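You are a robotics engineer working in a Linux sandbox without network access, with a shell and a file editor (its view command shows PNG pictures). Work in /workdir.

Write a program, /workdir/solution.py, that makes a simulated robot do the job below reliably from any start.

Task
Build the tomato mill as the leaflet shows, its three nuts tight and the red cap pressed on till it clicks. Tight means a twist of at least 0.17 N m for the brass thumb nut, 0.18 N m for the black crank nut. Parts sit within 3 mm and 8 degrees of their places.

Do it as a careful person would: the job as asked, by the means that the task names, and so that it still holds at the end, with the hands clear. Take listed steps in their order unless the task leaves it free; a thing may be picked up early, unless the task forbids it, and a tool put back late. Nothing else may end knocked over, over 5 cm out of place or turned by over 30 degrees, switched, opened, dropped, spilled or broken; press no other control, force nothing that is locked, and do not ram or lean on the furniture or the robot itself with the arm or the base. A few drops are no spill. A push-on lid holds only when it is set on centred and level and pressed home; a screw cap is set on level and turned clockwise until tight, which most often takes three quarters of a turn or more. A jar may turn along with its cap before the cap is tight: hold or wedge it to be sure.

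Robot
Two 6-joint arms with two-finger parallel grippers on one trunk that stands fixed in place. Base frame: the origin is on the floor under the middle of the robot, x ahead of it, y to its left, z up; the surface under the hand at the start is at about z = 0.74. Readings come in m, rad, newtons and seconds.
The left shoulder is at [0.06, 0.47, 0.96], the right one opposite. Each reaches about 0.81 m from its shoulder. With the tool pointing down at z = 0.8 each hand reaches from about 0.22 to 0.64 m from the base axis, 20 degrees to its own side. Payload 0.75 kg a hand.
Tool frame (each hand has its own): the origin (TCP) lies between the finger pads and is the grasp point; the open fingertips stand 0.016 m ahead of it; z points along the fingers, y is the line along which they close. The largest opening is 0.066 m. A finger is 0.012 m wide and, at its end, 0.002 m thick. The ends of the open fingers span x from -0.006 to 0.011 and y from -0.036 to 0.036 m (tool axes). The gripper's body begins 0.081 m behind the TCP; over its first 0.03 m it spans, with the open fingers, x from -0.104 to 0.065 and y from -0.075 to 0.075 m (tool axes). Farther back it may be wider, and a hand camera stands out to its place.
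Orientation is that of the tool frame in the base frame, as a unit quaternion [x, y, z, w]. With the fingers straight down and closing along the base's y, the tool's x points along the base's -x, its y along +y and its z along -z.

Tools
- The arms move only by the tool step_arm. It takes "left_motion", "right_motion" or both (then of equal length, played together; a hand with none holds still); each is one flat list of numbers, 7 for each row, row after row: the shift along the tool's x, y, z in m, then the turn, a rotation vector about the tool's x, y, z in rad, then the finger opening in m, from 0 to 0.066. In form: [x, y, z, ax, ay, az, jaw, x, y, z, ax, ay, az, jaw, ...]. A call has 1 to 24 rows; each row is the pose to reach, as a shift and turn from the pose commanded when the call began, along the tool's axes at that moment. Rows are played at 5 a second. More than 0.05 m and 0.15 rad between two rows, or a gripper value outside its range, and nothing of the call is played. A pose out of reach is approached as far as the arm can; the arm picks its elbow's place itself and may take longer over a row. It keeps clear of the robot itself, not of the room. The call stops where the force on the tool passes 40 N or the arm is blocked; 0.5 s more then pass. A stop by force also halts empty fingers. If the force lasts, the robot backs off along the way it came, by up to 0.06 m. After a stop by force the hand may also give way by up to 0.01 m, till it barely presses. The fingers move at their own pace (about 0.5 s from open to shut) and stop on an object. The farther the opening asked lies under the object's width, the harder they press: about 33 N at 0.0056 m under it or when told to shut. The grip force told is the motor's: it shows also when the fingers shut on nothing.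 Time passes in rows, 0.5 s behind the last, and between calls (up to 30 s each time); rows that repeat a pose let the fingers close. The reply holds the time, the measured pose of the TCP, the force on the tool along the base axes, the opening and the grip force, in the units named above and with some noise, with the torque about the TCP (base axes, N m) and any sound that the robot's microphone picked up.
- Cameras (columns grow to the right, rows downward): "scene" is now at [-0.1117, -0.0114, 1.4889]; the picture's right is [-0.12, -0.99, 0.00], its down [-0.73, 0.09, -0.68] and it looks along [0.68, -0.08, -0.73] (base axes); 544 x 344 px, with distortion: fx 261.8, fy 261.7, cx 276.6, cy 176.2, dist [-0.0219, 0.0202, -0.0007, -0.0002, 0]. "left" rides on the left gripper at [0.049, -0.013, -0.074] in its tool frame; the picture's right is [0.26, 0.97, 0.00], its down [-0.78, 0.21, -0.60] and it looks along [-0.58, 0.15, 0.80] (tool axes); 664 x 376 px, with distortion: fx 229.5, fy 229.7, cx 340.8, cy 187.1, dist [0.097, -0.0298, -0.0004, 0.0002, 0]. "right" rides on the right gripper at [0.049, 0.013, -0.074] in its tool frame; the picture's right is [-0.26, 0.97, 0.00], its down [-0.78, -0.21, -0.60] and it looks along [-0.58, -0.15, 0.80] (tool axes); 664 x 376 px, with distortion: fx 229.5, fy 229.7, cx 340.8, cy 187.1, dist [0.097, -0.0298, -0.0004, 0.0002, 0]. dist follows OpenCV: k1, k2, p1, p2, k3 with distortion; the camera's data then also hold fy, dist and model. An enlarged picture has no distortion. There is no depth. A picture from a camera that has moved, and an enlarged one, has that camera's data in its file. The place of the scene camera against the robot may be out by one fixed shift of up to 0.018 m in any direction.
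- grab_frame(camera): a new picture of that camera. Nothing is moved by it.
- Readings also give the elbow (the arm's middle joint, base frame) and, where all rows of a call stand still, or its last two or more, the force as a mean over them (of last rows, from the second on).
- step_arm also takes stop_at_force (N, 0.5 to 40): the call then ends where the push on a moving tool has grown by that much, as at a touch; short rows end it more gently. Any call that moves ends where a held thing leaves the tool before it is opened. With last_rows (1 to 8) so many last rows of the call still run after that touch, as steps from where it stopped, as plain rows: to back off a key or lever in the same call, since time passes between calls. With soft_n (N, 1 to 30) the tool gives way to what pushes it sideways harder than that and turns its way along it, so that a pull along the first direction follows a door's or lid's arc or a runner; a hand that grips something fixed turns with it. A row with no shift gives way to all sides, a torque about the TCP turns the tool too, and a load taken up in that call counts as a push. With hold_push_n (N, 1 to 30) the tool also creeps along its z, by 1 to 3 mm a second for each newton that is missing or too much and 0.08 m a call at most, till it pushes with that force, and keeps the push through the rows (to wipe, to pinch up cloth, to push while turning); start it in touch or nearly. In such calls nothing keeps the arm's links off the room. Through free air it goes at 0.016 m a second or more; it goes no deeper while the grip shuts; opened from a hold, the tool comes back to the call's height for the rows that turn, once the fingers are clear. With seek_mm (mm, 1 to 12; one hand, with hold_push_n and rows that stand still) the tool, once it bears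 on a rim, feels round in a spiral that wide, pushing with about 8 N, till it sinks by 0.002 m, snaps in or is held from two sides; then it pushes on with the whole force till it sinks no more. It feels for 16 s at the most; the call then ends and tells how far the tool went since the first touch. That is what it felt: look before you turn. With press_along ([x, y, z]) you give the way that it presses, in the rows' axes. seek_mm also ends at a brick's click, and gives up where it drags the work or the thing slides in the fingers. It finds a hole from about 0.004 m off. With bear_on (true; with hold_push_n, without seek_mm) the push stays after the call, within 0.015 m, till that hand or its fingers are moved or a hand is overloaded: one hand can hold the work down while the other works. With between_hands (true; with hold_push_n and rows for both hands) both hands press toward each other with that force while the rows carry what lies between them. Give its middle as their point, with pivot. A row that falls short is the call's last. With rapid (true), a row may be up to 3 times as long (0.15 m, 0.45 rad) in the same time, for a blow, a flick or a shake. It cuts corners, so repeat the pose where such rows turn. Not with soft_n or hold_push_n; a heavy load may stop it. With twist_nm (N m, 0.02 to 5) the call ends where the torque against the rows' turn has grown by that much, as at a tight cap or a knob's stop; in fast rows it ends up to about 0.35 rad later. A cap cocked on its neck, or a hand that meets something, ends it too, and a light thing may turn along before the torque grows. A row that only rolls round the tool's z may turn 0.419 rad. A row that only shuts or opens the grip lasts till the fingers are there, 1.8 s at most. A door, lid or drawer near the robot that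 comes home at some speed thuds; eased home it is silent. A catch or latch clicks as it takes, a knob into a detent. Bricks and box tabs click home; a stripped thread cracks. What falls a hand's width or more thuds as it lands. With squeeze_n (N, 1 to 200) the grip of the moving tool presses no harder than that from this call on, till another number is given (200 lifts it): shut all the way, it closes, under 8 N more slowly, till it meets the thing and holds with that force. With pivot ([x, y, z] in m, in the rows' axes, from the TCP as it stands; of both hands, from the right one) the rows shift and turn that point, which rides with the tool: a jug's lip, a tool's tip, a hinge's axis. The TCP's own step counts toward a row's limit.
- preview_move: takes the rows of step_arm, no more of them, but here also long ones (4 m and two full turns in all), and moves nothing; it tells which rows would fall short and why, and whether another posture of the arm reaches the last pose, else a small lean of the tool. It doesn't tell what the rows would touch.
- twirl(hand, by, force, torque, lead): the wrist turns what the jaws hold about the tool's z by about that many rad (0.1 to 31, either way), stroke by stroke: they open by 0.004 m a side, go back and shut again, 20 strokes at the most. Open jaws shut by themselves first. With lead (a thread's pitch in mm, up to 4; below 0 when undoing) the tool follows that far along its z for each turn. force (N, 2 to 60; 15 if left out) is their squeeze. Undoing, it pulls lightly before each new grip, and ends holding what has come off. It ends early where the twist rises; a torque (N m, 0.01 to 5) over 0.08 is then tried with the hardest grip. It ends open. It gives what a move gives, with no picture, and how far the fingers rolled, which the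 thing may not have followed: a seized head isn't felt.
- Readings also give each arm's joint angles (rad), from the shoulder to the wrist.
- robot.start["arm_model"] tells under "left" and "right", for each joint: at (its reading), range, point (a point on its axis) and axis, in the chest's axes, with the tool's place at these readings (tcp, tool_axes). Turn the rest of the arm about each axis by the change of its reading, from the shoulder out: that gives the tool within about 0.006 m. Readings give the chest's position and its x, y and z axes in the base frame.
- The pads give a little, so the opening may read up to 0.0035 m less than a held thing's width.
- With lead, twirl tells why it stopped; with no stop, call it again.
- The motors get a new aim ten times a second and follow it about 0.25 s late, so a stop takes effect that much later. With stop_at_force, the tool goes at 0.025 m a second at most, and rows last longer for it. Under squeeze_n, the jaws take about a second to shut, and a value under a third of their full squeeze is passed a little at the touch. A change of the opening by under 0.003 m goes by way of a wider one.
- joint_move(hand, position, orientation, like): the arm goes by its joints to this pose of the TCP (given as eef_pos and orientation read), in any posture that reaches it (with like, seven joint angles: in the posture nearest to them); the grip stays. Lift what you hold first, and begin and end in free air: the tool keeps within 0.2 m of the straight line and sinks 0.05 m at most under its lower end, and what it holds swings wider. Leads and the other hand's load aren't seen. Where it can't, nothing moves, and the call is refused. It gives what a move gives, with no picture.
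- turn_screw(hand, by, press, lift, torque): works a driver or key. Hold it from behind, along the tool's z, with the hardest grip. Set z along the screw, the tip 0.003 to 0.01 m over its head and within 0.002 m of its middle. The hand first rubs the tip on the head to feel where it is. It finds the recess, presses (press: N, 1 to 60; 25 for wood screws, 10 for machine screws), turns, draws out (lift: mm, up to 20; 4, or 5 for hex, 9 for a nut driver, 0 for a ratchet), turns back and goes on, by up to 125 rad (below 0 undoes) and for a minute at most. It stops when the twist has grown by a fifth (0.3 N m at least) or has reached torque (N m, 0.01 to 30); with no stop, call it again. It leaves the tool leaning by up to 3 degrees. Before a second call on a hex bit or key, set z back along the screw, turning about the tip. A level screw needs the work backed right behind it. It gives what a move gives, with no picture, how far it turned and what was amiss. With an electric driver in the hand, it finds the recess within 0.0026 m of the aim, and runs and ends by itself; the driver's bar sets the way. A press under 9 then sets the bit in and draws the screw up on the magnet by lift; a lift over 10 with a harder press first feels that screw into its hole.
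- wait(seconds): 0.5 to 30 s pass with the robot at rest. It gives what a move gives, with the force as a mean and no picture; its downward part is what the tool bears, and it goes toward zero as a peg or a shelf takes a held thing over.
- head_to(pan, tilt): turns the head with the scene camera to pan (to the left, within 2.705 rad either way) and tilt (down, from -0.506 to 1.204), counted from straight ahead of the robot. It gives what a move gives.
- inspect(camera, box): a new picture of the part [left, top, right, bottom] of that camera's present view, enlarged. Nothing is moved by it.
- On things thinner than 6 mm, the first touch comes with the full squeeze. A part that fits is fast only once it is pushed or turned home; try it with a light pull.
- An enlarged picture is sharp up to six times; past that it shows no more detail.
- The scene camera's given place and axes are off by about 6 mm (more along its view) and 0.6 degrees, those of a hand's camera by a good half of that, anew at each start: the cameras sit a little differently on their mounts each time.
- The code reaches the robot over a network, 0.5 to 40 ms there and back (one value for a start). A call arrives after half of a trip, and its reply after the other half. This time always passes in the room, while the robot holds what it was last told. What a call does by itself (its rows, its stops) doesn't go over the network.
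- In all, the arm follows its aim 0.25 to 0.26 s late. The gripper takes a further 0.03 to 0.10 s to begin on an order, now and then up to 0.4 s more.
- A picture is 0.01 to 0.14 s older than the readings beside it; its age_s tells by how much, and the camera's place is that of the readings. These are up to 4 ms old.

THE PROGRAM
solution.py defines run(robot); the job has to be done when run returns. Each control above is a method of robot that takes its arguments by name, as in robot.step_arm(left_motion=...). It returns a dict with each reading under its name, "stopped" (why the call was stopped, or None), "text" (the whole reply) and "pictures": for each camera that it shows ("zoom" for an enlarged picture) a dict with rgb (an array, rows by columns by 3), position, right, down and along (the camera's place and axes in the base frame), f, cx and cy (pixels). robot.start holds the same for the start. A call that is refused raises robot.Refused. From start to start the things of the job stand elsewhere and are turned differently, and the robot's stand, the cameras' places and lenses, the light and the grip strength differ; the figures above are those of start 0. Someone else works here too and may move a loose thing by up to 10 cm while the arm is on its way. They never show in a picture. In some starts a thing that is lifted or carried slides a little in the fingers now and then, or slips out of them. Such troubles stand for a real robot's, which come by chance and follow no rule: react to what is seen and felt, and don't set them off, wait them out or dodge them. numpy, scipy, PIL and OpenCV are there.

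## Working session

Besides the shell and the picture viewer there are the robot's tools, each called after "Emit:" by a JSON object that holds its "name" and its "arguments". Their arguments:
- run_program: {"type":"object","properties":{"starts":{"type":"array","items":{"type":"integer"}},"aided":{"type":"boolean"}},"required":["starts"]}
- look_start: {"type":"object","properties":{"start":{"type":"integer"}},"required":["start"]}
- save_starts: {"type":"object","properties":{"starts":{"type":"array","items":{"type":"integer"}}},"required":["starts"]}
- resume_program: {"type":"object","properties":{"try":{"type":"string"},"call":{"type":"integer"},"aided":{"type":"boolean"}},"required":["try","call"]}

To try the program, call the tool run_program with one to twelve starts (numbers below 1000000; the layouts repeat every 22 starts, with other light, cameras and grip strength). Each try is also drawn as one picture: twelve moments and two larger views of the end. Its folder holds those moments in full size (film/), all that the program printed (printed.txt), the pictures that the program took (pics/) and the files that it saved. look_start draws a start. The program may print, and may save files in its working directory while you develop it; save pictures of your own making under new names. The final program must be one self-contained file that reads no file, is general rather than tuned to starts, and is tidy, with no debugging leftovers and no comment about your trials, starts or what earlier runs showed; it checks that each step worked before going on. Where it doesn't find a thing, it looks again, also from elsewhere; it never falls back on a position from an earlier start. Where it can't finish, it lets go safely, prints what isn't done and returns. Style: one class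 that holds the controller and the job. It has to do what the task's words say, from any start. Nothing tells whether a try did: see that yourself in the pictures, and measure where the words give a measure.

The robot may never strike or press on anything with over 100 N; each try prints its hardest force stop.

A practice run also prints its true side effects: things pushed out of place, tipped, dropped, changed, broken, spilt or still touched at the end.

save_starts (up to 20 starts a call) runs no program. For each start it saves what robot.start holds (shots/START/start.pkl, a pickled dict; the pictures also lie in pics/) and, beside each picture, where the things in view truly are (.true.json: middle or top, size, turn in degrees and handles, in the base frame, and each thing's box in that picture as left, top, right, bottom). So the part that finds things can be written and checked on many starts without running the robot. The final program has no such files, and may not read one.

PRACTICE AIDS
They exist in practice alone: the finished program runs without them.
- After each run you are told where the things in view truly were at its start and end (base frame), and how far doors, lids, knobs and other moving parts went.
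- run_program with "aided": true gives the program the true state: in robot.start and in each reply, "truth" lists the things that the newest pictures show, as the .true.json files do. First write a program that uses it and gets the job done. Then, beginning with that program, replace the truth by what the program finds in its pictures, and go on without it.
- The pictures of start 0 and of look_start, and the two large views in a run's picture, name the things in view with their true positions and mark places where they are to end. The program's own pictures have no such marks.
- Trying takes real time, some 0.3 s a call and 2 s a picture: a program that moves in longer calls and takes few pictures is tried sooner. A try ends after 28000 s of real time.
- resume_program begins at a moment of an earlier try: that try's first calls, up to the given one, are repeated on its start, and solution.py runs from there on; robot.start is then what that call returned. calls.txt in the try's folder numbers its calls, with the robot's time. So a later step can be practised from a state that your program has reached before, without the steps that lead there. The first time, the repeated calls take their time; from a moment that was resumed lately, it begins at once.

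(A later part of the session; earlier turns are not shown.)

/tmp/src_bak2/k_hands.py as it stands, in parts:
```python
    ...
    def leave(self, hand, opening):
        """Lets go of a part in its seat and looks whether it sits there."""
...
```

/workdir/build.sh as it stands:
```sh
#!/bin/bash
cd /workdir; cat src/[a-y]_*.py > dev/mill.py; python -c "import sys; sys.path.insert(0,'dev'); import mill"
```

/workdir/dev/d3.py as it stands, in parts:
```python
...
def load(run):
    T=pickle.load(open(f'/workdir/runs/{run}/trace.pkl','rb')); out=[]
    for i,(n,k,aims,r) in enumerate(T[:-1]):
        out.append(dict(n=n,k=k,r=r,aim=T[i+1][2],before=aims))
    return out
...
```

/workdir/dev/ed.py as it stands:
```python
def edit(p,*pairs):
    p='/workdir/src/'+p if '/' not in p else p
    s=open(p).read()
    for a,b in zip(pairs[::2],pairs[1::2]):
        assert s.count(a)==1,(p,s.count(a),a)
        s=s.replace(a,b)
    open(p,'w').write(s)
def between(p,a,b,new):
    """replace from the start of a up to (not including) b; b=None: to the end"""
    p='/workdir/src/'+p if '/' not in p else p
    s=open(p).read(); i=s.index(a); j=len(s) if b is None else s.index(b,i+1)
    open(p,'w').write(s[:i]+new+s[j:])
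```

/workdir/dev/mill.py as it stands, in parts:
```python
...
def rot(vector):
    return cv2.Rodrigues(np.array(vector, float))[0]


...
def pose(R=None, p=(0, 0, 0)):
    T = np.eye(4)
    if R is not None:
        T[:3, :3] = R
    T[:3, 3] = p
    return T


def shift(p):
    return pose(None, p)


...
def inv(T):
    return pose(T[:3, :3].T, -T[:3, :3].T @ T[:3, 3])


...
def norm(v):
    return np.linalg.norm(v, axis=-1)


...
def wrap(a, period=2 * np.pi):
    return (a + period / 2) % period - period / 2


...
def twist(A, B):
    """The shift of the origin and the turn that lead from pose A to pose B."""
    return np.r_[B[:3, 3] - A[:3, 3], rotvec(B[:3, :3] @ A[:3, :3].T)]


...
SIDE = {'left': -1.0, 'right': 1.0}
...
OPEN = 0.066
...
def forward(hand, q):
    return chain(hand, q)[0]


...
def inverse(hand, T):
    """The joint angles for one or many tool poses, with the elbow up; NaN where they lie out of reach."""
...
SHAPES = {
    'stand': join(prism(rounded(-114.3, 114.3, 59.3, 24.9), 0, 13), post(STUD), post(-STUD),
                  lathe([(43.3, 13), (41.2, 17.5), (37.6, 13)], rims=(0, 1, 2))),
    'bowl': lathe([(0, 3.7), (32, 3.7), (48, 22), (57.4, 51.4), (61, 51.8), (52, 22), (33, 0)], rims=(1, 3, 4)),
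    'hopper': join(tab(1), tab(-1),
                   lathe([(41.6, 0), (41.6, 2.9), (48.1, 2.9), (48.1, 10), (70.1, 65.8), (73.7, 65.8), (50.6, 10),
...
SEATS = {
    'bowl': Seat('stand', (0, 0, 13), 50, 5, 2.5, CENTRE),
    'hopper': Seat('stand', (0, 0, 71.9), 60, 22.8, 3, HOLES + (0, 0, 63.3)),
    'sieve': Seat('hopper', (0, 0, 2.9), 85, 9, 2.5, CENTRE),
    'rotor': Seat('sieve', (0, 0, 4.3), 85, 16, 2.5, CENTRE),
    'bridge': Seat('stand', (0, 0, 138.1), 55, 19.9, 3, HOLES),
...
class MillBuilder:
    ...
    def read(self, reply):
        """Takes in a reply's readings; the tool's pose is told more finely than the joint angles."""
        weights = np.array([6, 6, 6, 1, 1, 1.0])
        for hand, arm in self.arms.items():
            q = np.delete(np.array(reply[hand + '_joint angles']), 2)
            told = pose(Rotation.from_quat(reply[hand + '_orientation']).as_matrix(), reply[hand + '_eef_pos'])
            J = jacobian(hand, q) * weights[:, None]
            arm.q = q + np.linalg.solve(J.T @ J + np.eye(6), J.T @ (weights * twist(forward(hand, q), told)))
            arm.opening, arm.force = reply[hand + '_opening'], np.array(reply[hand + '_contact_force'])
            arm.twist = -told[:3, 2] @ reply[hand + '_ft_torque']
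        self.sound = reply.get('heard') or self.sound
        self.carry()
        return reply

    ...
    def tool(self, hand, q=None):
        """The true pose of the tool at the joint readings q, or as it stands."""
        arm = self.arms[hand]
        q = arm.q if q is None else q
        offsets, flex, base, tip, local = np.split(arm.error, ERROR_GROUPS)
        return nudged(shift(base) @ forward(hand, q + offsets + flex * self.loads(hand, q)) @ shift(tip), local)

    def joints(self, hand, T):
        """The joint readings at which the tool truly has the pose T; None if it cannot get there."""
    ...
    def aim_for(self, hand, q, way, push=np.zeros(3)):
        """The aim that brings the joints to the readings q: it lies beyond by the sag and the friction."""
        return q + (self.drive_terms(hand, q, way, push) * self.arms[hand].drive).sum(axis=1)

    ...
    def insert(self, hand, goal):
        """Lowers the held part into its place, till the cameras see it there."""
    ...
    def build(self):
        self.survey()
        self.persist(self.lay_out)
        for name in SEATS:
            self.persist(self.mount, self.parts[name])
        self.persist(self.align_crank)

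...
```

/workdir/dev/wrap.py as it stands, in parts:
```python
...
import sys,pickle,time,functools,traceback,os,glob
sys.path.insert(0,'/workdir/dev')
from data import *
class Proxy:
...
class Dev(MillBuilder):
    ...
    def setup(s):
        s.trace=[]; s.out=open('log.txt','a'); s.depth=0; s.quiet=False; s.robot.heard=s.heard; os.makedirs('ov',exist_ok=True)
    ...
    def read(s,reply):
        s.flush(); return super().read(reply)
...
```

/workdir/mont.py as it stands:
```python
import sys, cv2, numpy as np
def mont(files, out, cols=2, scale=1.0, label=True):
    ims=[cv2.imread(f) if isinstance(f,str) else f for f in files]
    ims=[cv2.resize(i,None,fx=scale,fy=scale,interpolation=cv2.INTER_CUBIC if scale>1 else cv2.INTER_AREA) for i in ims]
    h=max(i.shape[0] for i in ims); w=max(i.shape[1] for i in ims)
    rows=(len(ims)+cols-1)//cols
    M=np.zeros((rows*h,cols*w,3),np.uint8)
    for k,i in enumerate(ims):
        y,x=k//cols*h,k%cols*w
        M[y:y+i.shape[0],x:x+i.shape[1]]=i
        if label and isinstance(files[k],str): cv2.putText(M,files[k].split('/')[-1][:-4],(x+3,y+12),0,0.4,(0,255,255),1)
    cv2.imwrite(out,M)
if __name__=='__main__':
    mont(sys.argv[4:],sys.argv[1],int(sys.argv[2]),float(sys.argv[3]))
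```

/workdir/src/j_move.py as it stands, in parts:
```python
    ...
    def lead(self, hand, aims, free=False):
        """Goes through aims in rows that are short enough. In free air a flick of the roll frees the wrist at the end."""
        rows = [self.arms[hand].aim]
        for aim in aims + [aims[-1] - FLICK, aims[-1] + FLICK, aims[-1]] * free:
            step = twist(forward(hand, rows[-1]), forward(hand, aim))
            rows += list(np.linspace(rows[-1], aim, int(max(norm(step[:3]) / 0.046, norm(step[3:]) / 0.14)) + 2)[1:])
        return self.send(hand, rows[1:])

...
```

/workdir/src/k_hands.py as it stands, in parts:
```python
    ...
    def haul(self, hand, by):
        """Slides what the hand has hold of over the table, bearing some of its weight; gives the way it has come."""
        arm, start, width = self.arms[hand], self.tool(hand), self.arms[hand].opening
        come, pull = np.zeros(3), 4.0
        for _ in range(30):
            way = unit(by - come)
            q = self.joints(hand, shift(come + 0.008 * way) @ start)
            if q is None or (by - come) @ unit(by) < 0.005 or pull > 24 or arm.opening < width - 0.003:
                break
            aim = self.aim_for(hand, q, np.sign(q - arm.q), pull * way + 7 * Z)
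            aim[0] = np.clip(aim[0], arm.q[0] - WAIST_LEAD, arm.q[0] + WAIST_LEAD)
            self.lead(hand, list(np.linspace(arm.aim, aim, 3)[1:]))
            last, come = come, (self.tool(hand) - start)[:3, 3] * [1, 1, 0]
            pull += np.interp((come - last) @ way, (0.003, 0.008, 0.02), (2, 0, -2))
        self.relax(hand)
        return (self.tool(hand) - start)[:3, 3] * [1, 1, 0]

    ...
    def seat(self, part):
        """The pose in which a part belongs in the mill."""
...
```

Emit:
{"name": "run_program", "arguments": {"starts": [23,28,34,22,38,27]}}

```text
start 23: the program ran to its end; ended at 457 s after 324 calls; force stops 0; side effects: none; picture: runs/027_start23/film.png
truly, at the start (base frame, m): tomato mill stand middle [0.461, -0.147, 0.819], turned -75.0 degrees; sauce bowl middle [0.4, 0.127, 0.766], turned 108.0 degrees; mill hopper middle [0.357, -0.406, 0.773], turned 8.0 degrees; sieve disc middle [0.478, 0.295, 0.75], turned 44.0 degrees; mill rotor middle [0.55, 0.116, 0.786], turned -97.0 degrees; mill bridge middle [0.306, -0.146, 0.745], turned -85.0 degrees; mill crank middle [0.561, -0.345, 0.767], turned 82.0 degrees; wooden grip middle [0.645, 0.017, 0.758], turned -61.0 degrees; brass thumb nut middle [0.654, 0.227, 0.746], turned 144.0 degrees; brass thumb nut middle [0.627, -0.136, 0.746], turned -52.0 degrees; black crank nut middle [0.64, -0.512, 0.747], turned 94.0 degrees; red grip cap middle [0.628, -0.463, 0.747], turned -169.0 degrees
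truly, at the end (base frame, m): tomato mill stand middle [0.384, -0.061, 0.819], turned -61.0 degrees; sauce bowl middle [0.401, 0.125, 0.766], turned 105.0 degrees; mill hopper middle [0.357, -0.406, 0.773], turned 8.0 degrees; sieve disc middle [0.478, 0.295, 0.75], turned 44.0 degrees; mill rotor middle [0.55, 0.116, 0.786], turned -97.0 degrees; mill bridge middle [0.494, -0.602, 0.745], turned 160.0 degrees; mill crank middle [0.561, -0.345, 0.767], turned 82.0 degrees; wooden grip middle [0.645, 0.017, 0.758], turned -61.0 degrees; brass thumb nut middle [0.576, 0.247, 0.746], turned 105.0 degrees; brass thumb nut middle [0.574, -0.253, 0.746], turned 2.0 degrees; black crank nut middle [0.64, -0.512, 0.747], turned 94.0 degrees; red grip cap middle [0.628, -0.463, 0.747], turned -169.0 degrees
TypeError("can't multiply sequence by non-int of type 'numpy.bool'")
undone ['bowl', 'hopper', 'sieve', 'rotor', 'bridge', 'first brass nut', 'second brass nut', 'crank', 'black nut', 'grip', 'cap', 'last turn of the crank']

start 28: the program ran to its end; ended at 603 s after 423 calls; force stops 0; side effects: none; picture: runs/027_start28/film.png
truly, at the start (base frame, m): tomato mill stand middle [0.531, -0.205, 0.819], turned -10.0 degrees; sauce bowl middle [0.389, 0.027, 0.766], turned -121.0 degrees; mill hopper middle [0.309, -0.441, 0.773], turned 120.0 degrees; sieve disc middle [0.562, 0.267, 0.75], turned 164.0 degrees; mill rotor middle [0.558, 0.055, 0.786], turned -119.0 degrees; mill bridge middle [0.253, -0.093, 0.745], turned -99.0 degrees; mill crank middle [0.608, -0.461, 0.767], turned -50.0 degrees; wooden grip middle [0.354, -0.134, 0.758], turned 93.0 degrees; brass thumb nut middle [0.346, 0.187, 0.746], turned 58.0 degrees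; brass thumb nut middle [0.343, -0.259, 0.746], turned 44.0 degrees; black crank nut middle [0.526, -0.593, 0.747], turned -32.0 degrees; red grip cap middle [0.541, -0.032, 0.747], turned -177.0 degrees
truly, at the end (base frame, m): tomato mill stand middle [0.387, -0.092, 0.819], turned -31.0 degrees; sauce bowl middle [0.417, 0.103, 0.766], turned -118.0 degrees; mill hopper middle [0.309, -0.441, 0.773], turned 120.0 degrees; sieve disc middle [0.254, 0.075, 0.75], turned 143.0 degrees; mill rotor middle [0.558, 0.055, 0.786], turned -119.0 degrees; mill bridge middle [0.31, 0.351, 0.745], turned -130.0 degrees; mill crank middle [0.608, -0.461, 0.767], turned -50.0 degrees; wooden grip middle [0.295, -0.198, 0.758], turned 94.0 degrees; brass thumb nut middle [0.422, -0.248, 0.746], turned 63.0 degrees; brass thumb nut middle [0.343, -0.259, 0.746], turned 44.0 degrees; black crank nut middle [0.526, -0.593, 0.747], turned -32.0 degrees; red grip cap middle [0.567, -0.171, 0.747], turned -146.0 degrees
TypeError("can't multiply sequence by non-int of type 'numpy.bool'")
undone ['bowl', 'hopper', 'sieve', 'rotor', 'bridge', 'first brass nut', 'second brass nut', 'crank', 'black nut', 'grip', 'cap', 'last turn of the crank']

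start 34: the program ran to its end; ended at 400 s after 254 calls; force stops 0; side effects: none; picture: runs/027_start34/film.png
truly, at the start (base frame, m): tomato mill stand middle [0.418, -0.058, 0.819], turned -84.0 degrees; sauce bowl middle [0.281, 0.147, 0.766], turned 175.0 degrees; mill hopper middle [0.38, -0.505, 0.773], turned -14.0 degrees; sieve disc middle [0.369, 0.3, 0.75], turned 88.0 degrees; mill rotor middle [0.488, 0.248, 0.786], turned -171.0 degrees; mill bridge middle [0.239, -0.054, 0.745], turned -97.0 degrees; mill crank middle [0.478, -0.264, 0.767], turned -170.0 degrees; wooden grip middle [0.579, -0.21, 0.758], turned 156.0 degrees; brass thumb nut middle [0.275, 0.309, 0.746], turned 119.0 degrees; brass thumb nut middle [0.538, -0.092, 0.746], turned 76.0 degrees; black crank nut middle [0.301, -0.145, 0.747], turned -113.0 degrees; red grip cap middle [0.491, -0.321, 0.747], turned -158.0 degrees; tomato mill leaflet middle [0.75, -0.042, 0.873], turned -85.0 degrees
truly, at the end (base frame, m): tomato mill stand middle [0.37, -0.038, 0.819], turned -84.0 degrees; sauce bowl middle [0.282, 0.147, 0.766], turned 175.0 degrees; mill hopper middle [0.38, -0.505, 0.773], turned -14.0 degrees; sieve disc middle [0.369, 0.3, 0.75], turned 88.0 degrees; mill rotor middle [0.488, 0.248, 0.786], turned -171.0 degrees; mill bridge middle [0.32, -0.3, 0.745], turned -150.0 degrees; mill crank middle [0.478, -0.264, 0.767], turned -170.0 degrees; wooden grip middle [0.579, -0.21, 0.758], turned 156.0 degrees; brass thumb nut middle [0.275, 0.309, 0.746], turned 119.0 degrees; brass thumb nut middle [0.525, -0.175, 0.746], turned 170.0 degrees; black crank nut middle [0.276, -0.176, 0.747], turned -114.0 degrees; red grip cap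 middle [0.491, -0.321, 0.747], turned -158.0 degrees
Trouble: the second brass nut is not where it was
TypeError("can't multiply sequence by non-int of type 'numpy.bool'")
undone ['bowl', 'hopper', 'sieve', 'rotor', 'bridge', 'first brass nut', 'second brass nut', 'crank', 'black nut', 'grip', 'cap', 'last turn of the crank']

start 22: the program ran to its end; ended at 416 s after 283 calls; force stops 0; side effects: none; picture: runs/027_start22/film.png
truly, at the start (base frame, m): tomato mill stand middle [0.459, -0.091, 0.819], turned -96.0 degrees; sauce bowl middle [0.392, 0.136, 0.766], turned -88.0 degrees; mill hopper middle [0.367, -0.386, 0.773], turned -83.0 degrees; sieve disc middle [0.417, 0.336, 0.75], turned 123.0 degrees; mill rotor middle [0.618, 0.056, 0.786], turned -159.0 degrees; mill bridge middle [0.332, -0.085, 0.745], turned -96.0 degrees; mill crank middle [0.628, -0.112, 0.767], turned -90.0 degrees; wooden grip middle [0.267, -0.139, 0.758], turned -94.0 degrees; brass thumb nut middle [0.287, 0.172, 0.746], turned 144.0 degrees; brass thumb nut middle [0.612, -0.241, 0.746], turned -87.0 degrees; black crank nut middle [0.619, -0.397, 0.747], turned 97.0 degrees
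truly, at the end (base frame, m): tomato mill stand middle [0.382, -0.06, 0.819], turned -56.0 degrees; sauce bowl middle [0.393, 0.136, 0.766], turned -90.0 degrees; mill hopper middle [0.367, -0.386, 0.773], turned -83.0 degrees; sieve disc middle [0.417, 0.336, 0.75], turned 123.0 degrees; mill rotor middle [0.618, 0.056, 0.786], turned -159.0 degrees; mill bridge middle [0.591, 0.245, 0.745], turned -91.0 degrees; mill crank middle [0.549, -0.537, 0.767], turned -20.0 degrees; wooden grip middle [0.267, -0.139, 0.758], turned -94.0 degrees; brass thumb nut middle [0.287, 0.172, 0.746], turned 144.0 degrees; brass thumb nut middle [0.518, -0.251, 0.746], turned -61.0 degrees; black crank nut middle [0.619, -0.397, 0.747], turned 97.0 degrees
TypeError("can't multiply sequence by non-int of type 'numpy.bool'")
undone ['bowl', 'hopper', 'sieve', 'rotor', 'bridge', 'first brass nut', 'second brass nut', 'crank', 'black nut', 'grip', 'cap', 'last turn of the crank']

start 38: the program ran to its end; ended at 373 s after 242 calls; force stops 0; side effects: none; picture: runs/027_start38/film.png
truly, at the start (base frame, m): tomato mill stand middle [0.392, 0.029, 0.819], turned -88.0 degrees; sauce bowl middle [0.284, 0.292, 0.766], turned 91.0 degrees; mill hopper middle [0.302, -0.27, 0.773], turned -86.0 degrees; sieve disc middle [0.49, 0.418, 0.75], turned 92.0 degrees; mill rotor middle [0.488, 0.26, 0.786], turned -59.0 degrees; mill bridge middle [0.239, 0.102, 0.745], turned -100.0 degrees; mill crank middle [0.475, -0.398, 0.767], turned -100.0 degrees; wooden grip middle [0.5, -0.119, 0.758], turned -24.0 degrees; brass thumb nut middle [0.344, 0.385, 0.746], turned -74.0 degrees; brass thumb nut middle [0.586, 0.102, 0.746], turned 120.0 degrees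; black crank nut middle [0.558, -0.046, 0.747], turned -135.0 degrees; red grip cap middle [0.43, -0.205, 0.747], turned 107.0 degrees; tomato mill leaflet middle [0.726, 0.024, 0.873], turned -91.0 degrees
truly, at the end (base frame, m): tomato mill stand middle [0.312, 0.041, 0.819], turned -133.0 degrees; sauce bowl middle [0.284, 0.294, 0.766], turned 93.0 degrees; mill hopper middle [0.302, -0.27, 0.773], turned -86.0 degrees; sieve disc middle [0.49, 0.418, 0.75], turned 92.0 degrees; mill rotor middle [0.488, 0.26, 0.786], turned -59.0 degrees; mill bridge middle [0.595, -0.523, 0.745], turned -110.0 degrees; mill crank middle [0.475, -0.398, 0.767], turned -100.0 degrees; wooden grip middle [0.5, -0.119, 0.758], turned -24.0 degrees; brass thumb nut middle [0.344, 0.385, 0.746], turned -74.0 degrees; brass thumb nut middle [0.525, 0.149, 0.746], turned 51.0 degrees; black crank nut middle [0.251, 0.173, 0.747], turned -116.0 degrees; red grip cap middle [0.43, -0.205, 0.747], turned 107.0 degrees
TypeError("can't multiply sequence by non-int of type 'numpy.bool'")
undone ['bowl', 'hopper', 'sieve', 'rotor', 'bridge', 'first brass nut', 'second brass nut', 'crank', 'black nut', 'grip', 'cap', 'last turn of the crank']

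start 27: the program ran to its end; ended at 411 s after 286 calls; force stops 0; side effects: none; picture: runs/027_start27/film.png
truly, at the start (base frame, m): tomato mill stand middle [0.468, 0.038, 0.819], turned 89.0 degrees; sauce bowl middle [0.381, 0.278, 0.766], turned 117.0 degrees; mill hopper middle [0.348, -0.214, 0.773], turned 85.0 degrees; sieve disc middle [0.476, 0.492, 0.75], turned 41.0 degrees; mill rotor middle [0.563, 0.303, 0.786], turned -8.0 degrees; mill bridge middle [0.312, 0.017, 0.745], turned -63.0 degrees; mill crank middle [0.489, -0.335, 0.767], turned 36.0 degrees; wooden grip middle [0.571, -0.173, 0.758], turned 29.0 degrees; brass thumb nut middle [0.369, 0.44, 0.746], turned 53.0 degrees; brass thumb nut middle [0.68, -0.264, 0.746], turned -131.0 degrees; black crank nut middle [0.513, -0.163, 0.747], turned 114.0 degrees; red grip cap middle [0.599, -0.062, 0.747], turned -156.0 degrees
truly, at the end (base frame, m): tomato mill stand middle [0.325, 0.017, 0.819], turned 130.0 degrees; sauce bowl middle [0.382, 0.277, 0.766], turned 115.0 degrees; mill hopper middle [0.348, -0.214, 0.773], turned 85.0 degrees; sieve disc middle [0.476, 0.492, 0.75], turned 41.0 degrees; mill rotor middle [0.563, 0.303, 0.786], turned -8.0 degrees; mill bridge middle [0.593, -0.469, 0.745], turned -170.0 degrees; mill crank middle [0.489, -0.335, 0.767], turned 36.0 degrees; wooden grip middle [0.571, -0.173, 0.758], turned 29.0 degrees; brass thumb nut middle [0.369, 0.44, 0.746], turned 53.0 degrees; brass thumb nut middle [0.57, -0.244, 0.746], turned -118.0 degrees; black crank nut middle [0.47, 0.081, 0.747], turned 65.0 degrees; red grip cap middle [0.599, -0.062, 0.747], turned -156.0 degrees
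Trouble: the second brass nut is not where it was
TypeError("can't multiply sequence by non-int of type 'numpy.bool'")
undone ['bowl', 'hopper', 'sieve', 'rotor', 'bridge', 'first brass nut', 'second brass nut', 'crank', 'black nut', 'grip', 'cap', 'last turn of the crank']
```

```bash
cd /workdir; python - <<'E'
import sys; sys.path.insert(0,'dev')
from ed import *
edit('j_move.py','''        for aim in aims + [aims[-1] - FLICK, aims[-1] + FLICK, aims[-1]] * free:''','''        for aim in aims + ([aims[-1] - FLICK, aims[-1] + FLICK, aims[-1]] if free else []):''')
E
for s in 23 28 34 22 38 27; do echo == $s; W=900 ./lg 027_start$s | grep "HAUL\|TROUBLE\|SYNC\|sync\|END\|!" ; done
```

```text
== 23
2  sync [ -1. 4. 1. -17. 4. -0.]
158  HAUL right [-82. 58. -0.] -0,0,-0|46|9,-4 -2,0,-0|58|9,-10 -4,0,-0|75|13,-10 -5,1,-0|90|13,-8 -7,1,-0|93|13,-9 -7,1,-0|94|12,-8 -7,1,-0|95|12,-8 -8,1,-0|95|13,-8 -8,1,-0|94|13,-7 -9,1,-0|94|14,-7 -9,1,-0|94|11,1 -9,1,0|-2|3,-3
185  HAUL right [-80. 60. -0.] -0,-0,-0|48|9,-0 -0,0,-0|64|11,0 -2,0,-0|77|10,-6 -3,1,-0|92|14,-6 -4,1,-0|92|13,-5 -5,1,-0|95|12,-6 -5,1,-0|94|14,-5 -6,1,-0|95|13,-4 -6,1,-0|94|12,-4 -6,1,-0|95|18,0 -6,2,-0|95|19,2 -6,1,0|-2|4,1
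212  HAUL right [-79. 61. -0.] -0,0,-0|50|12,-8 -0,0,-0|65|11,-9 -0,0,-0|81|14,-9 -4,2,-0|89|13,-7 -7,2,-0|91|16,-6 -9,3,-0|92|17,-8 -12,4,-0|90|16,-8 -14,5,-0|92|16,-7 -16,6,-0|92|16,-8 -18,7,-0|93|14,-7 -21,8,-0|91|15,-10 -22,7,-0|0|0,-0
241  HAUL right [-75. 66. -0.] -0,0,-0|50|9,-8 -0,0,-0|66|13,-6 -0,0,-0|81|14,-7 -0,0,-0|95|15,-2 -0,0,-0|95|18,0 -5,3,-0|86|11,-13 -6,4,-0|91|17,-8 -12,7,-0|87|12,-14 -14,9,-0|89|15,-8 -15,9,-0|94|17,-7 -22,14,0|79|10,-14 -28,18,0|83|16,-8 -28,18,0|95|16,-8 -28,18,0|1|3,0
272  HAUL right [-54. 68. -0.] -0,0,-0|47|16,-10 -0,0,-0|61|11,-11 -1,0,-0|75|16,-10 -1,0,-0|89|14,-2 -1,0,-0|95|16,-1 -1,0,-0|95|16,-0 -4,3,-0|90|13,-1 -7,6,-0|88|16,-8 -12,13,-0|77|16,-10 -17,18,-0|84|14,-10 -19,20,-0|92|18,-7 -20,21,-0|92|15,-11 -25,28,0|79|16,-10 -32,37,0|74|14,-10 -35,41,-0|86|16,-11 -37,45,0|88|15,-10 -42,50,1|-12|7,-2
324  END cpu 67
== 28
2  sync [ 15. 2. 3. -16. -0. 16.]
58  sync [-3. -6. 13. 1. -6. -9.]
137  sync [ -0. 8. -14. 3. 4. 1.]
160  HAUL right [-65. 76. 0.] -0,0,0|47|16,-8 -0,0,0|61|10,-4 -0,0,0|74|11,-2 -2,4,0|82|8,-6 -7,11,0|77|15,-8 -12,18,0|80|16,-6 -17,25,1|78|16,-12 -21,31,1|83|16,-7 -25,36,1|83|16,-12 -30,42,1|82|16,-7 -34,47,1|81|17,-8 -38,52,1|86|16,-6 -38,53,1|93|17,-6 -47,62,3|72|11,-11 -47,62,3|-1|6,-3
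188  HAUL right [-67. 74. -0.] -0,0,0|46|12,-3 -0,0,-0|59|9,-9 -1,2,0|71|10,-8 -5,6,1|77|14,-2 -7,10,1|85|16,-2 -11,15,1|85|16,-2 -13,19,1|87|15,-2 -15,22,1|91|16,-1 -16,24,1|92|17,-1 -17,26,1|92|17,-1 -18,28,1|92|18,1 -19,30,1|92|18,1 -19,30,1|-1|2,-2
216  HAUL right [-70. 72. -0.] -0,0,0|48|12,-7 -0,0,0|63|13,2 -0,0,0|77|12,0 -0,0,0|92|17,1 -0,0,0|95|17,1 -0,0,0|95|16,0 -3,4,0|87|14,-2 -8,8,0|82|13,-12 -12,11,1|84|16,-9 -13,13,1|89|16,-12 -17,17,1|84|16,-8 -20,19,1|87|16,-7 -23,22,1|-7|4,-2
246  HAUL right [-68. 73. -0.] 0,0,0|49|10,-6 0,0,0|63|10,-6 0,0,0|77|15,0 0,0,0|91|16,2 -0,1,0|94|16,-1 -0,1,-0|94|16,0 -4,5,0|83|12,-11 -9,9,1|83|15,-7 -11,12,1|86|17,-4 -18,17,1|77|11,-12 -22,20,1|87|14,-6 -25,23,1|84|13,-11 -27,26,1|87|13,-11 -32,30,1|81|15,-6 -32,30,1|-2|3,-0
276  HAUL right [-58. 65. 0.] -0,0,0|50|13,-9 -0,0,0|66|13,-9 -0,0,0|81|11,-2 -0,0,0|95|14,-1 -0,0,0|95|16,0 -0,0,0|95|16,0 -4,4,0|87|12,0 -4,4,0|95|17,-8 -8,9,1|84|17,-6 -10,12,1|89|17,-3 -16,17,1|82|16,-7 -17,19,1|91|16,-3 -21,23,1|85|18,-7 -21,23,1|1|4,-1
284  sync [ 0. 8. -14. 0. 5. -2.]
423  END cpu 78
== 34
2  sync [ 2. -2. 6. -16. -1. 3.]
96  TROUBLE Astray the second brass nut is not where it was
176  HAUL right [-59. 18. -0.] -1,-0,0|48|13,-6 -6,1,0|61|9,-7 -11,2,0|70|11,-7 -16,3,0|80|13,-6 -23,4,0|83|13,-5 -27,4,0|90|14,-4 -31,5,0|88|14,-5 -35,6,0|89|13,-5 -39,6,0|88|14,-6 -43,7,0|89|14,-3 -44,7,1|94|14,-5 -46,8,0|92|15,-7 -46,8,1|92|15,-6 -46,8,0|1|2,0
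198  HAUL right [-39. 5. -0.] -3,-1,0|37|14,-10 -7,-3,0|49|13,-9 -14,-4,0|56|12,-10 -21,-4,1|61|14,-9 -29,-4,1|67|13,-8 -33,-4,1|78|14,-9 -42,2,1|75|13,-5 -46,5,1|-8|4,-0
224  sync [ 0. 14. -26. 2. 5. 9.]
254  END cpu 105
== 22
2  sync [ 12. -2. 3. -15. 1. 8.]
4  sync [ 3. -2. 2. -18. 8. 0.]
46  sync [ -0. 7. -14. 2. 2. -3.]
99  sync [ 1. 0. -0. -8. -13. 5.]
169  HAUL right [-98. 21. -0.] -4,-0,-0|42|11,-9 -10,1,0|49|12,-10 -16,1,0|57|11,-8 -23,2,0|63|12,-8 -28,3,1|70|12,-8 -35,4,1|74|11,-8 -41,5,1|79|13,-8 -48,6,1|82|12,-8 -54,7,1|84|12,-5 -57,7,1|87|12,-6 -62,7,1|87|12,-9 -65,8,2|89|12,-7 -66,8,2|92|11,1 -67,8,2|94|12,-0 -68,8,2|94|12,-8 -68,8,2|94|13,2 -68,9,2|-1|5,-3
202  HAUL right [-96. 24. -0.] -1,-1,-0|49|14,-8 -5,-1,-0|61|14,-9 -10,-1,0|74|15,-6 -16,-1,0|83|15,-6 -20,-0,0|88|15,-6 -27,0,0|86|15,-6 -33,1,0|89|15,-7 -39,1,0|86|16,-7 -44,1,0|88|16,-6 -46,1,0|92|16,-7 -51,2,0|88|16,-7 -54,2,0|93|16,-7 -57,2,0|90|15,-6 -60,2,0|91|16,-7 -65,7,2|-11|3,1
229  HAUL right [-37. 24. -0.] -0,-1,-0|53|10,-6 -1,-1,-0|68|15,-7 -0,-1,0|84|15,-2 -0,-1,-0|96|17,-1 -0,-1,-0|95|14,1 -1,-1,-0|94|14,1 -1,-1,-0|95|15,-8 -4,-0,-0|91|15,-4 -4,-0,-0|94|16,-8 -9,2,0|88|15,-2 -17,6,1|81|12,-8 -17,6,1|95|14,-6 -16,7,2|-1|3,-3
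283  END cpu 68
== 38
2  sync [ 4. -2. 3. -18. 0. 5.]
4  sync [ 11. 1. 2. -19. 3. 10.]
167  HAUL right [-97. 24. -0.] -5,-0,-0|39|12,-10 -9,-1,0|50|10,-10 -17,-1,0|55|13,-8 -26,0,0|53|11,-7 -35,2,1|52|10,-11 -44,3,1|51|10,-8 -53,5,1|50|11,-9 -60,6,1|52|11,-7 -67,8,1|55|12,-8 -75,11,1|56|13,-5 -84,14,1|53|12,-4 -93,18,1|50|9,-10 -99,22,1|48|9,-5 -101,23,1|-4|2,-1
190  HAUL right [-49. 16. -0.] -1,0,-0|44|12,-9 -10,4,0|41|9,-14 -17,6,0|43|13,-13 -24,9,1|44|12,-9 -30,12,1|48|14,-10 -36,14,1|52|14,-10 -42,17,1|55|15,-10 -49,18,1|53|15,-9 -49,18,1|0|1,-2
242  END cpu 62
== 27
2  sync [ 5. -1. 2. -15. 7. 4.]
4  sync [ 13. -3. 4. -16. 7. 12.]
17  sync [ 0. 8. -13. -1. 0. -2.]
93  TROUBLE Astray the second brass nut is not where it was
153  HAUL left [-97. -26. -0.] -3,1,-0|37|15,-7 -6,1,0|49|15,-9 -10,1,-0|61|14,-8 -16,0,0|68|11,-6 -23,-1,0|71|12,-7 -31,-3,0|72|12,-5 -39,-5,0|72|11,-5 -47,-7,-0|72|11,-4 -55,-10,0|72|13,-4 -62,-13,0|72|10,-6 -72,-16,0|70|11,-4 -80,-19,-0|68|11,-7 -91,-24,0|62|9,-4 -100,-28,0|58|8,-4 -101,-29,0|-4|6,2
184  HAUL left [-97. -26. -0.] -1,0,-0|43|16,-9 -7,-2,-0|48|12,-4 -14,-5,0|50|14,-10 -23,-8,0|48|14,-8 -30,-12,0|48|15,-8 -35,-14,1|53|15,-7 -41,-17,1|56|15,-8 -48,-20,1|57|14,-10 -54,-23,1|60|16,-3 -61,-25,1|63|17,-7 -70,-29,1|56|16,-9 -77,-30,2|54|16,-11 -84,-30,2|53|17,-9 -90,-30,2|52|17,-8 -96,-27,2|45|18,-9 -96,-28,2|-0|3,-5
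206  HAUL left [-50. -22. -0.] -0,0,-0|54|16,-9 -9,-6,0|55|11,-10 -16,-10,0|56|18,-10 -20,-13,0|60|18,-10 -31,-20,1|57|18,-11 -40,-25,1|49|18,-10 -46,-25,1|40|19,-9 -46,-25,1|1|4,-3
211  sync [-15. -3. 3. -2. 2. -3.]
286  END cpu 57
```

```bash
cd /workdir; W=260 ./lg 027_start34 85 150; W=260 ./lg 027_start27 85 125; ls runs/027_start34/ov | head -30
```

```text
85  see r bridge*0 0.95/182
89  see r bridge 1.00/172 0.9 0.1 0.3 0 -0.1 0
89  -> True
89  move_aside second brass nut [370.7 -39.2 739.9]
89  pick second brass nut right G(tilt 0.30)
93  see r brass*0 0.80/134 0.1 0.7 -1.8 0.1 -0.2 0
95  see r stand 0.85/337 0.3 -0.1 0.9 -0.2 0.2 -0.2; brass 0.75/51 0.4 0.4 -1.5 0 0 -0; grip 0.96/51
96  TROUBLE Astray the second brass nut is not where it was
96  see r NO brass 0.00/208
96  back_off left
96  back_off right
100  regain second brass nut
107  lay_out
107  move_aside second brass nut [370.6 -39.3 739.9]
107  pick second brass nut right G(tilt 0.45)
111  see r brass*0 0.85/132 3.7 -0.1 -1.7 0 -0 -0
113  see r brass 0.76/50 2.1 0.8 -2.7 -0 0 -0; grip 1.00/61 -0.4 -0.1 0.8 -0.1 -0 0
115  see r brass 0.82/202 1.7 0.9 -1.9 0 -0.4 0
115  settle 1 [ 0.4 0.6 1. 0.2 -0.1 0.1]
117  settle 1 [-0.4 -0.2 0.1 -0.1 0.2 0.1]
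120  see r brass*0 0.84/169
120  put_down right [ 528. -175. 740.] 0.0429
125  see r brass*0 0.81/172
129  see r brass 0.85/199 -1.5 -0 -1.4 0.2 -0.1 -0
129  -> True
129  move_aside black nut [370.6 -39.3 739.9]
129  pick black nut right G(tilt 0.00)
133  see r black*0 0.66/147 0.8 0.7 -0.7 -0 0.1 -0
135  see r stand 0.96/307 -0.8 0 0.9 -0 -0.2 -0; bridge 1.00/83 -0.2 0.3 0.9 -0.1 -0 -0.1; rotor 0.91/22 ; crank 0.92/104 ; black 0.86/57 0.4 0.1 -1.4 0 -0 0
137  see r black 0.69/219 0.8 0.9 -3.8 -0.1 0.1 -0
138  settle 2 [-0.2 -0.4 0.9 0. 0.2 0.1]
139  settle 0 [ 0.2 -0.7 -0.5 -0.2 0.1 -0.1]
142  see r black*0 0.71/176 2.2 2.4 -2.4 0.4 -0.3 0
142  put_down right [ 279. -175. 740.] 0.0455
146  see r black*0 0.73/176 1.1 0.9 -2.4 -0.1 -0 -0
150  see r black 0.66/217 -0.1 0.6 -0.8 -0 0.1 -0
150  -> True
150  drag_stand [370.6 -39.3 739.9]
85  see r bridge*0 0.95/187
89  see r bridge 0.98/169 -1.3 0.2 -0.1 -0 -0.1 -0.1
89  -> True
89  move_aside second brass nut [315.4 4. 739.8]
89  pick second brass nut right G(tilt 0.45)
93  TROUBLE Astray the second brass nut is not where it was
93  see r NO brass*1 0.01/137
93  back_off left
93  back_off right
96  regain second brass nut
103  lay_out
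103  move_aside second brass nut [315.5 4. 739.8]
103  pick second brass nut right G(tilt 0.30)
107  see r brass*0 0.77/137 -4.9 4 -1.3 0 -0 0
109  see r brass 0.69/52 1.8 0.4 -2.9 -0 0 0; grip 0.98/50 -0.8 -0.9 1.5 -0 0 0; cap 0.94/17 1.5 2 -1.6 0 -0 -0.1
111  see r brass 0.89/208
111  settle 1 [ 0.7 0.1 0.3 0. -0.7 0.1]
112  settle 0 [0. 0.1 0.5 0.1 0. 0.1]
115  see r brass*1 0.78/163 1.5 0.3 -0.4 -1.6 -0.3 -0.3
115  put_down right [ 578. -250. 740.] 0.0429
119  see r brass*0 0.79/164
123  see r brass 0.81/203 -1.1 0.2 -0.8 -0.2 -0.1 -0
123  -> True
123  drag_stand [315.5 4. 739.8]
0071_right.jpg
0072_right.jpg
0074_right.jpg
0080_right.jpg
0084_right.jpg
0089_right.jpg
0093_right.jpg
0094_right.jpg
0096_right.jpg
0111_right.jpg
0112_right.jpg
0114_right.jpg
0120_right.jpg
0124_right.jpg
0129_right.jpg
0133_right.jpg
0134_right.jpg
0136_right.jpg
0142_right.jpg
0145_right.jpg
0150_right.jpg
0154_right.jpg
0155_right.jpg
0157_right.jpg
0179_right.jpg
0183_right.jpg
0184_right.jpg
0186_right.jpg
0201_right.jpg
0207_left.jpg
```

```bash
cd /workdir; python mont.py v/a.jpg 3 0.5 runs/027_start34/ov/0093_right.jpg runs/027_start34/ov/0094_right.jpg runs/027_start34/ov/0096_right.jpg runs/027_start27/ov/0093_right.jpg runs/027_start34/ov/0136_right.jpg runs/027_start34/ov/0142_right.jpg
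```

```text
(no output)
```

View /workdir/v/a.jpg

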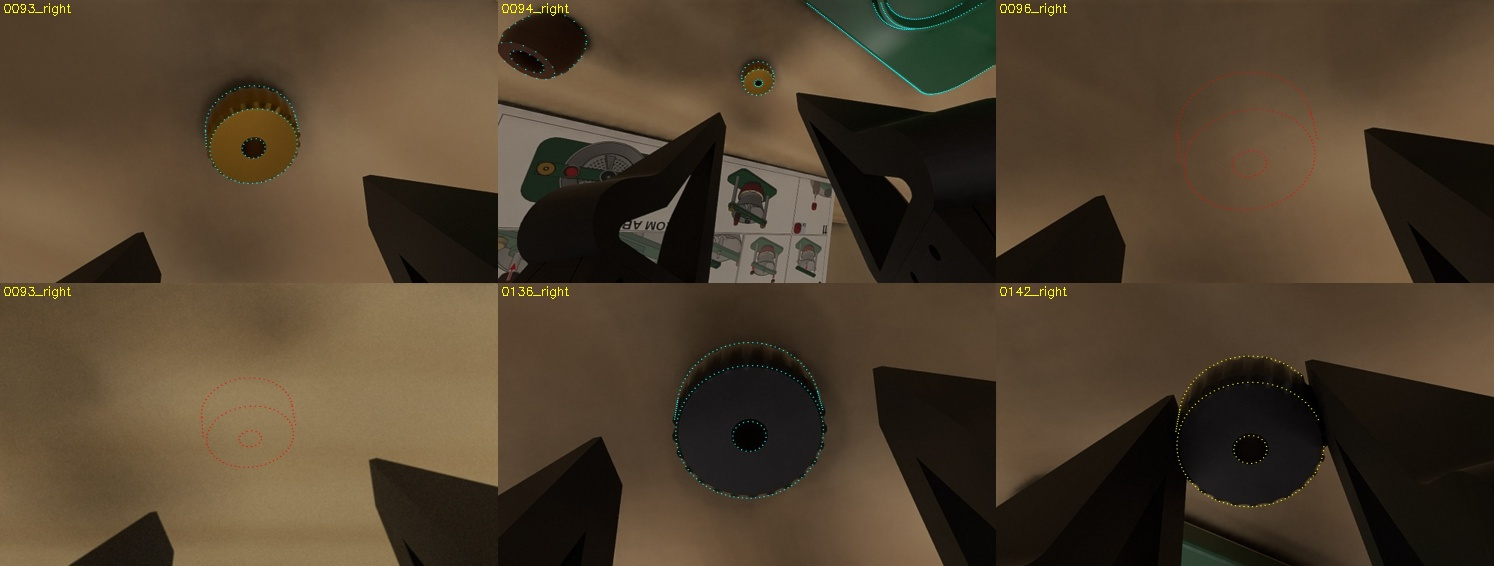

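```bash
cd /workdir; python - <<'E'
import sys; sys.path.insert(0,'dev')
from ed import *
edit('k_hands.py','pull * way + 7 * Z)','pull * way + min(6 + 0.5 * pull, 14) * Z)')
E
./build.sh
cat > dev/smoke.py <<'E'
"""Kinematic mock: catches code errors. usage: smoke.py RUN"""
import sys,os; sys.path.insert(0,'/workdir/dev')
from wrap import *
run=sys.argv[1]; os.makedirs('/tmp/smoke',exist_ok=True); os.chdir('/tmp/smoke'); os.system('rm -rf /tmp/smoke/*')
class Fake:
    class Refused(Exception): pass
    start=None
    def __init__(s): s.t=0; s.turned={}; s.hold={h:None for h in SIDE}
    def reply(s,stopped=None,**k):
        r=dict(text='',stopped=stopped,clock=s.t,**k)
        for h in SIDE:
            T=forward(h,s.q[h]); r.update({h+'_joint angles':np.insert(s.q[h],2,0),h+'_orientation':Rotation.from_matrix(T[:3,:3]).as_quat(),h+'_eef_pos':T[:3,3],h+'_opening':s.w[h],h+'_contact_force':s.F[h],h+'_ft_torque':-T[:3,2]*s.tw[h]})
        return r
    def go(s,h,aim,jaw):
        m=s.m; a=m.arms[h]; s.cmd[h]=aim; q=aim-(m.aim_for(h,aim,np.zeros(6))-aim); s.F[h]=np.zeros(3); out={}
        p=a.held
        if p and p.name in SEATS and m.parts[SEATS[p.name].support].mounted:
            T=m.tool(h,q)@p.in_hand; d=(T-m.seat(p))[:3,3]-(0.007*Z if p.kind in('brass','black') else 0)
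            if norm(d[:2])<0.01 and d[2]<0:
                q=m.joints(h,shift(-d[2]*Z)@m.tool(h,q)); s.F[h]=-d[2]*1500*Z
                if p.kind=='cap' and d[2]<-0.004: out['heard']='snap'
        s.tw[h]=0
        if jaw==0:
            s.w[h]=s.width
            for n in m.parts.values():
                if n.kind in('brass','black') and n.mounted and norm((n.pose-m.tool(h,q))[:3,3])<0.03:
                    s.w[h]=0.025; s.turned[n.name]=s.turned.get(n.name,0)+SIDE[h]*(q[5]-s.q[h][5]); s.tw[h]=min(max(0,s.turned[n.name]-44),0.4)
        else: s.w[h]=jaw
        s.q[h]=q; return out
    def step_arm(s,left_motion=None,right_motion=None,twist_nm=None):
        h='left' if left_motion else 'right'; rows=np.array(left_motion or right_motion).reshape(-1,7); assert len(rows)<=24
        T0=forward(h,s.cmd[h]); last=np.eye(4); out={}
        for r in rows:
            T=pose(rot(r[3:6]),r[:3]); d=twist(np.eye(4),inv(last)@T); last=T; assert 0<=r[6]<=0.066
            assert norm(d[:3])<0.05 and (norm(d[3:])<0.15 or norm(d[3:5])<1e-3 and abs(d[5])<0.419),d
            aim=inverse(h,T0@T); aim[5]=s.cmd[h][5]+wrap(aim[5]-s.cmd[h][5]); out.update(s.go(h,aim,r[6])); s.t+=0.2
            if twist_nm and s.tw[h]>twist_nm: return s.reply('twist')
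        s.t+=0.5; return s.reply(**out)
    def joint_move(s,hand,position,orientation,like): s.go(hand,np.delete(like,2),s.m.arms[hand].jaw); return s.reply()
    def head_to(s,**k): return s.reply()
class M(Dev):
    overlays=False
    def snap(s,camera,*a): return SimpleNamespace(camera=camera)
    def flush(s): pass
    def save(s,*a,**k): pass
    def observe(s,*a): return True
    def track(s,*a): pass
    def take_hold(s,part,hand,grasp): F.width=grasp.width; return super().take_hold(part,hand,grasp)
F=Fake(); d,_=pickle.load(open(glob.glob('/workdir/runs/%s/ck_*_survey.pkl'%run)[0],'rb')); m=M.__new__(M); vars(m).update(d); m.robot=Proxy(F); m.setup(); F.m=m
for p in m.parts.values(): p.shape=SHAPES[p.kind]
exec(open('/workdir/dev/smoke_patch.py').read())
F.q={h:a.q for h,a in m.arms.items()}; F.cmd={h:a.aim for h,a in m.arms.items()}; F.w={h:OPEN for h in SIDE}; F.F={h:np.zeros(3) for h in SIDE}; F.tw={h:0 for h in SIDE}
for a in m.arms.values(): a.drive[:,2]=0; a.drive_doubt*=0
M.survey=lambda s:None; M.learn_drive=lambda *a:None
m.build(); m.leave(); print(m.undone,m.robot.n,F.t,time.process_time())
E
touch dev/smoke_patch.py; time python dev/smoke.py 027_start38 2>&1 | tail -20
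```

```text
[] 575 905.3000000000499 13.761925252
real	0m13.706s
user	0m13.694s
sys	0m0.185s
```

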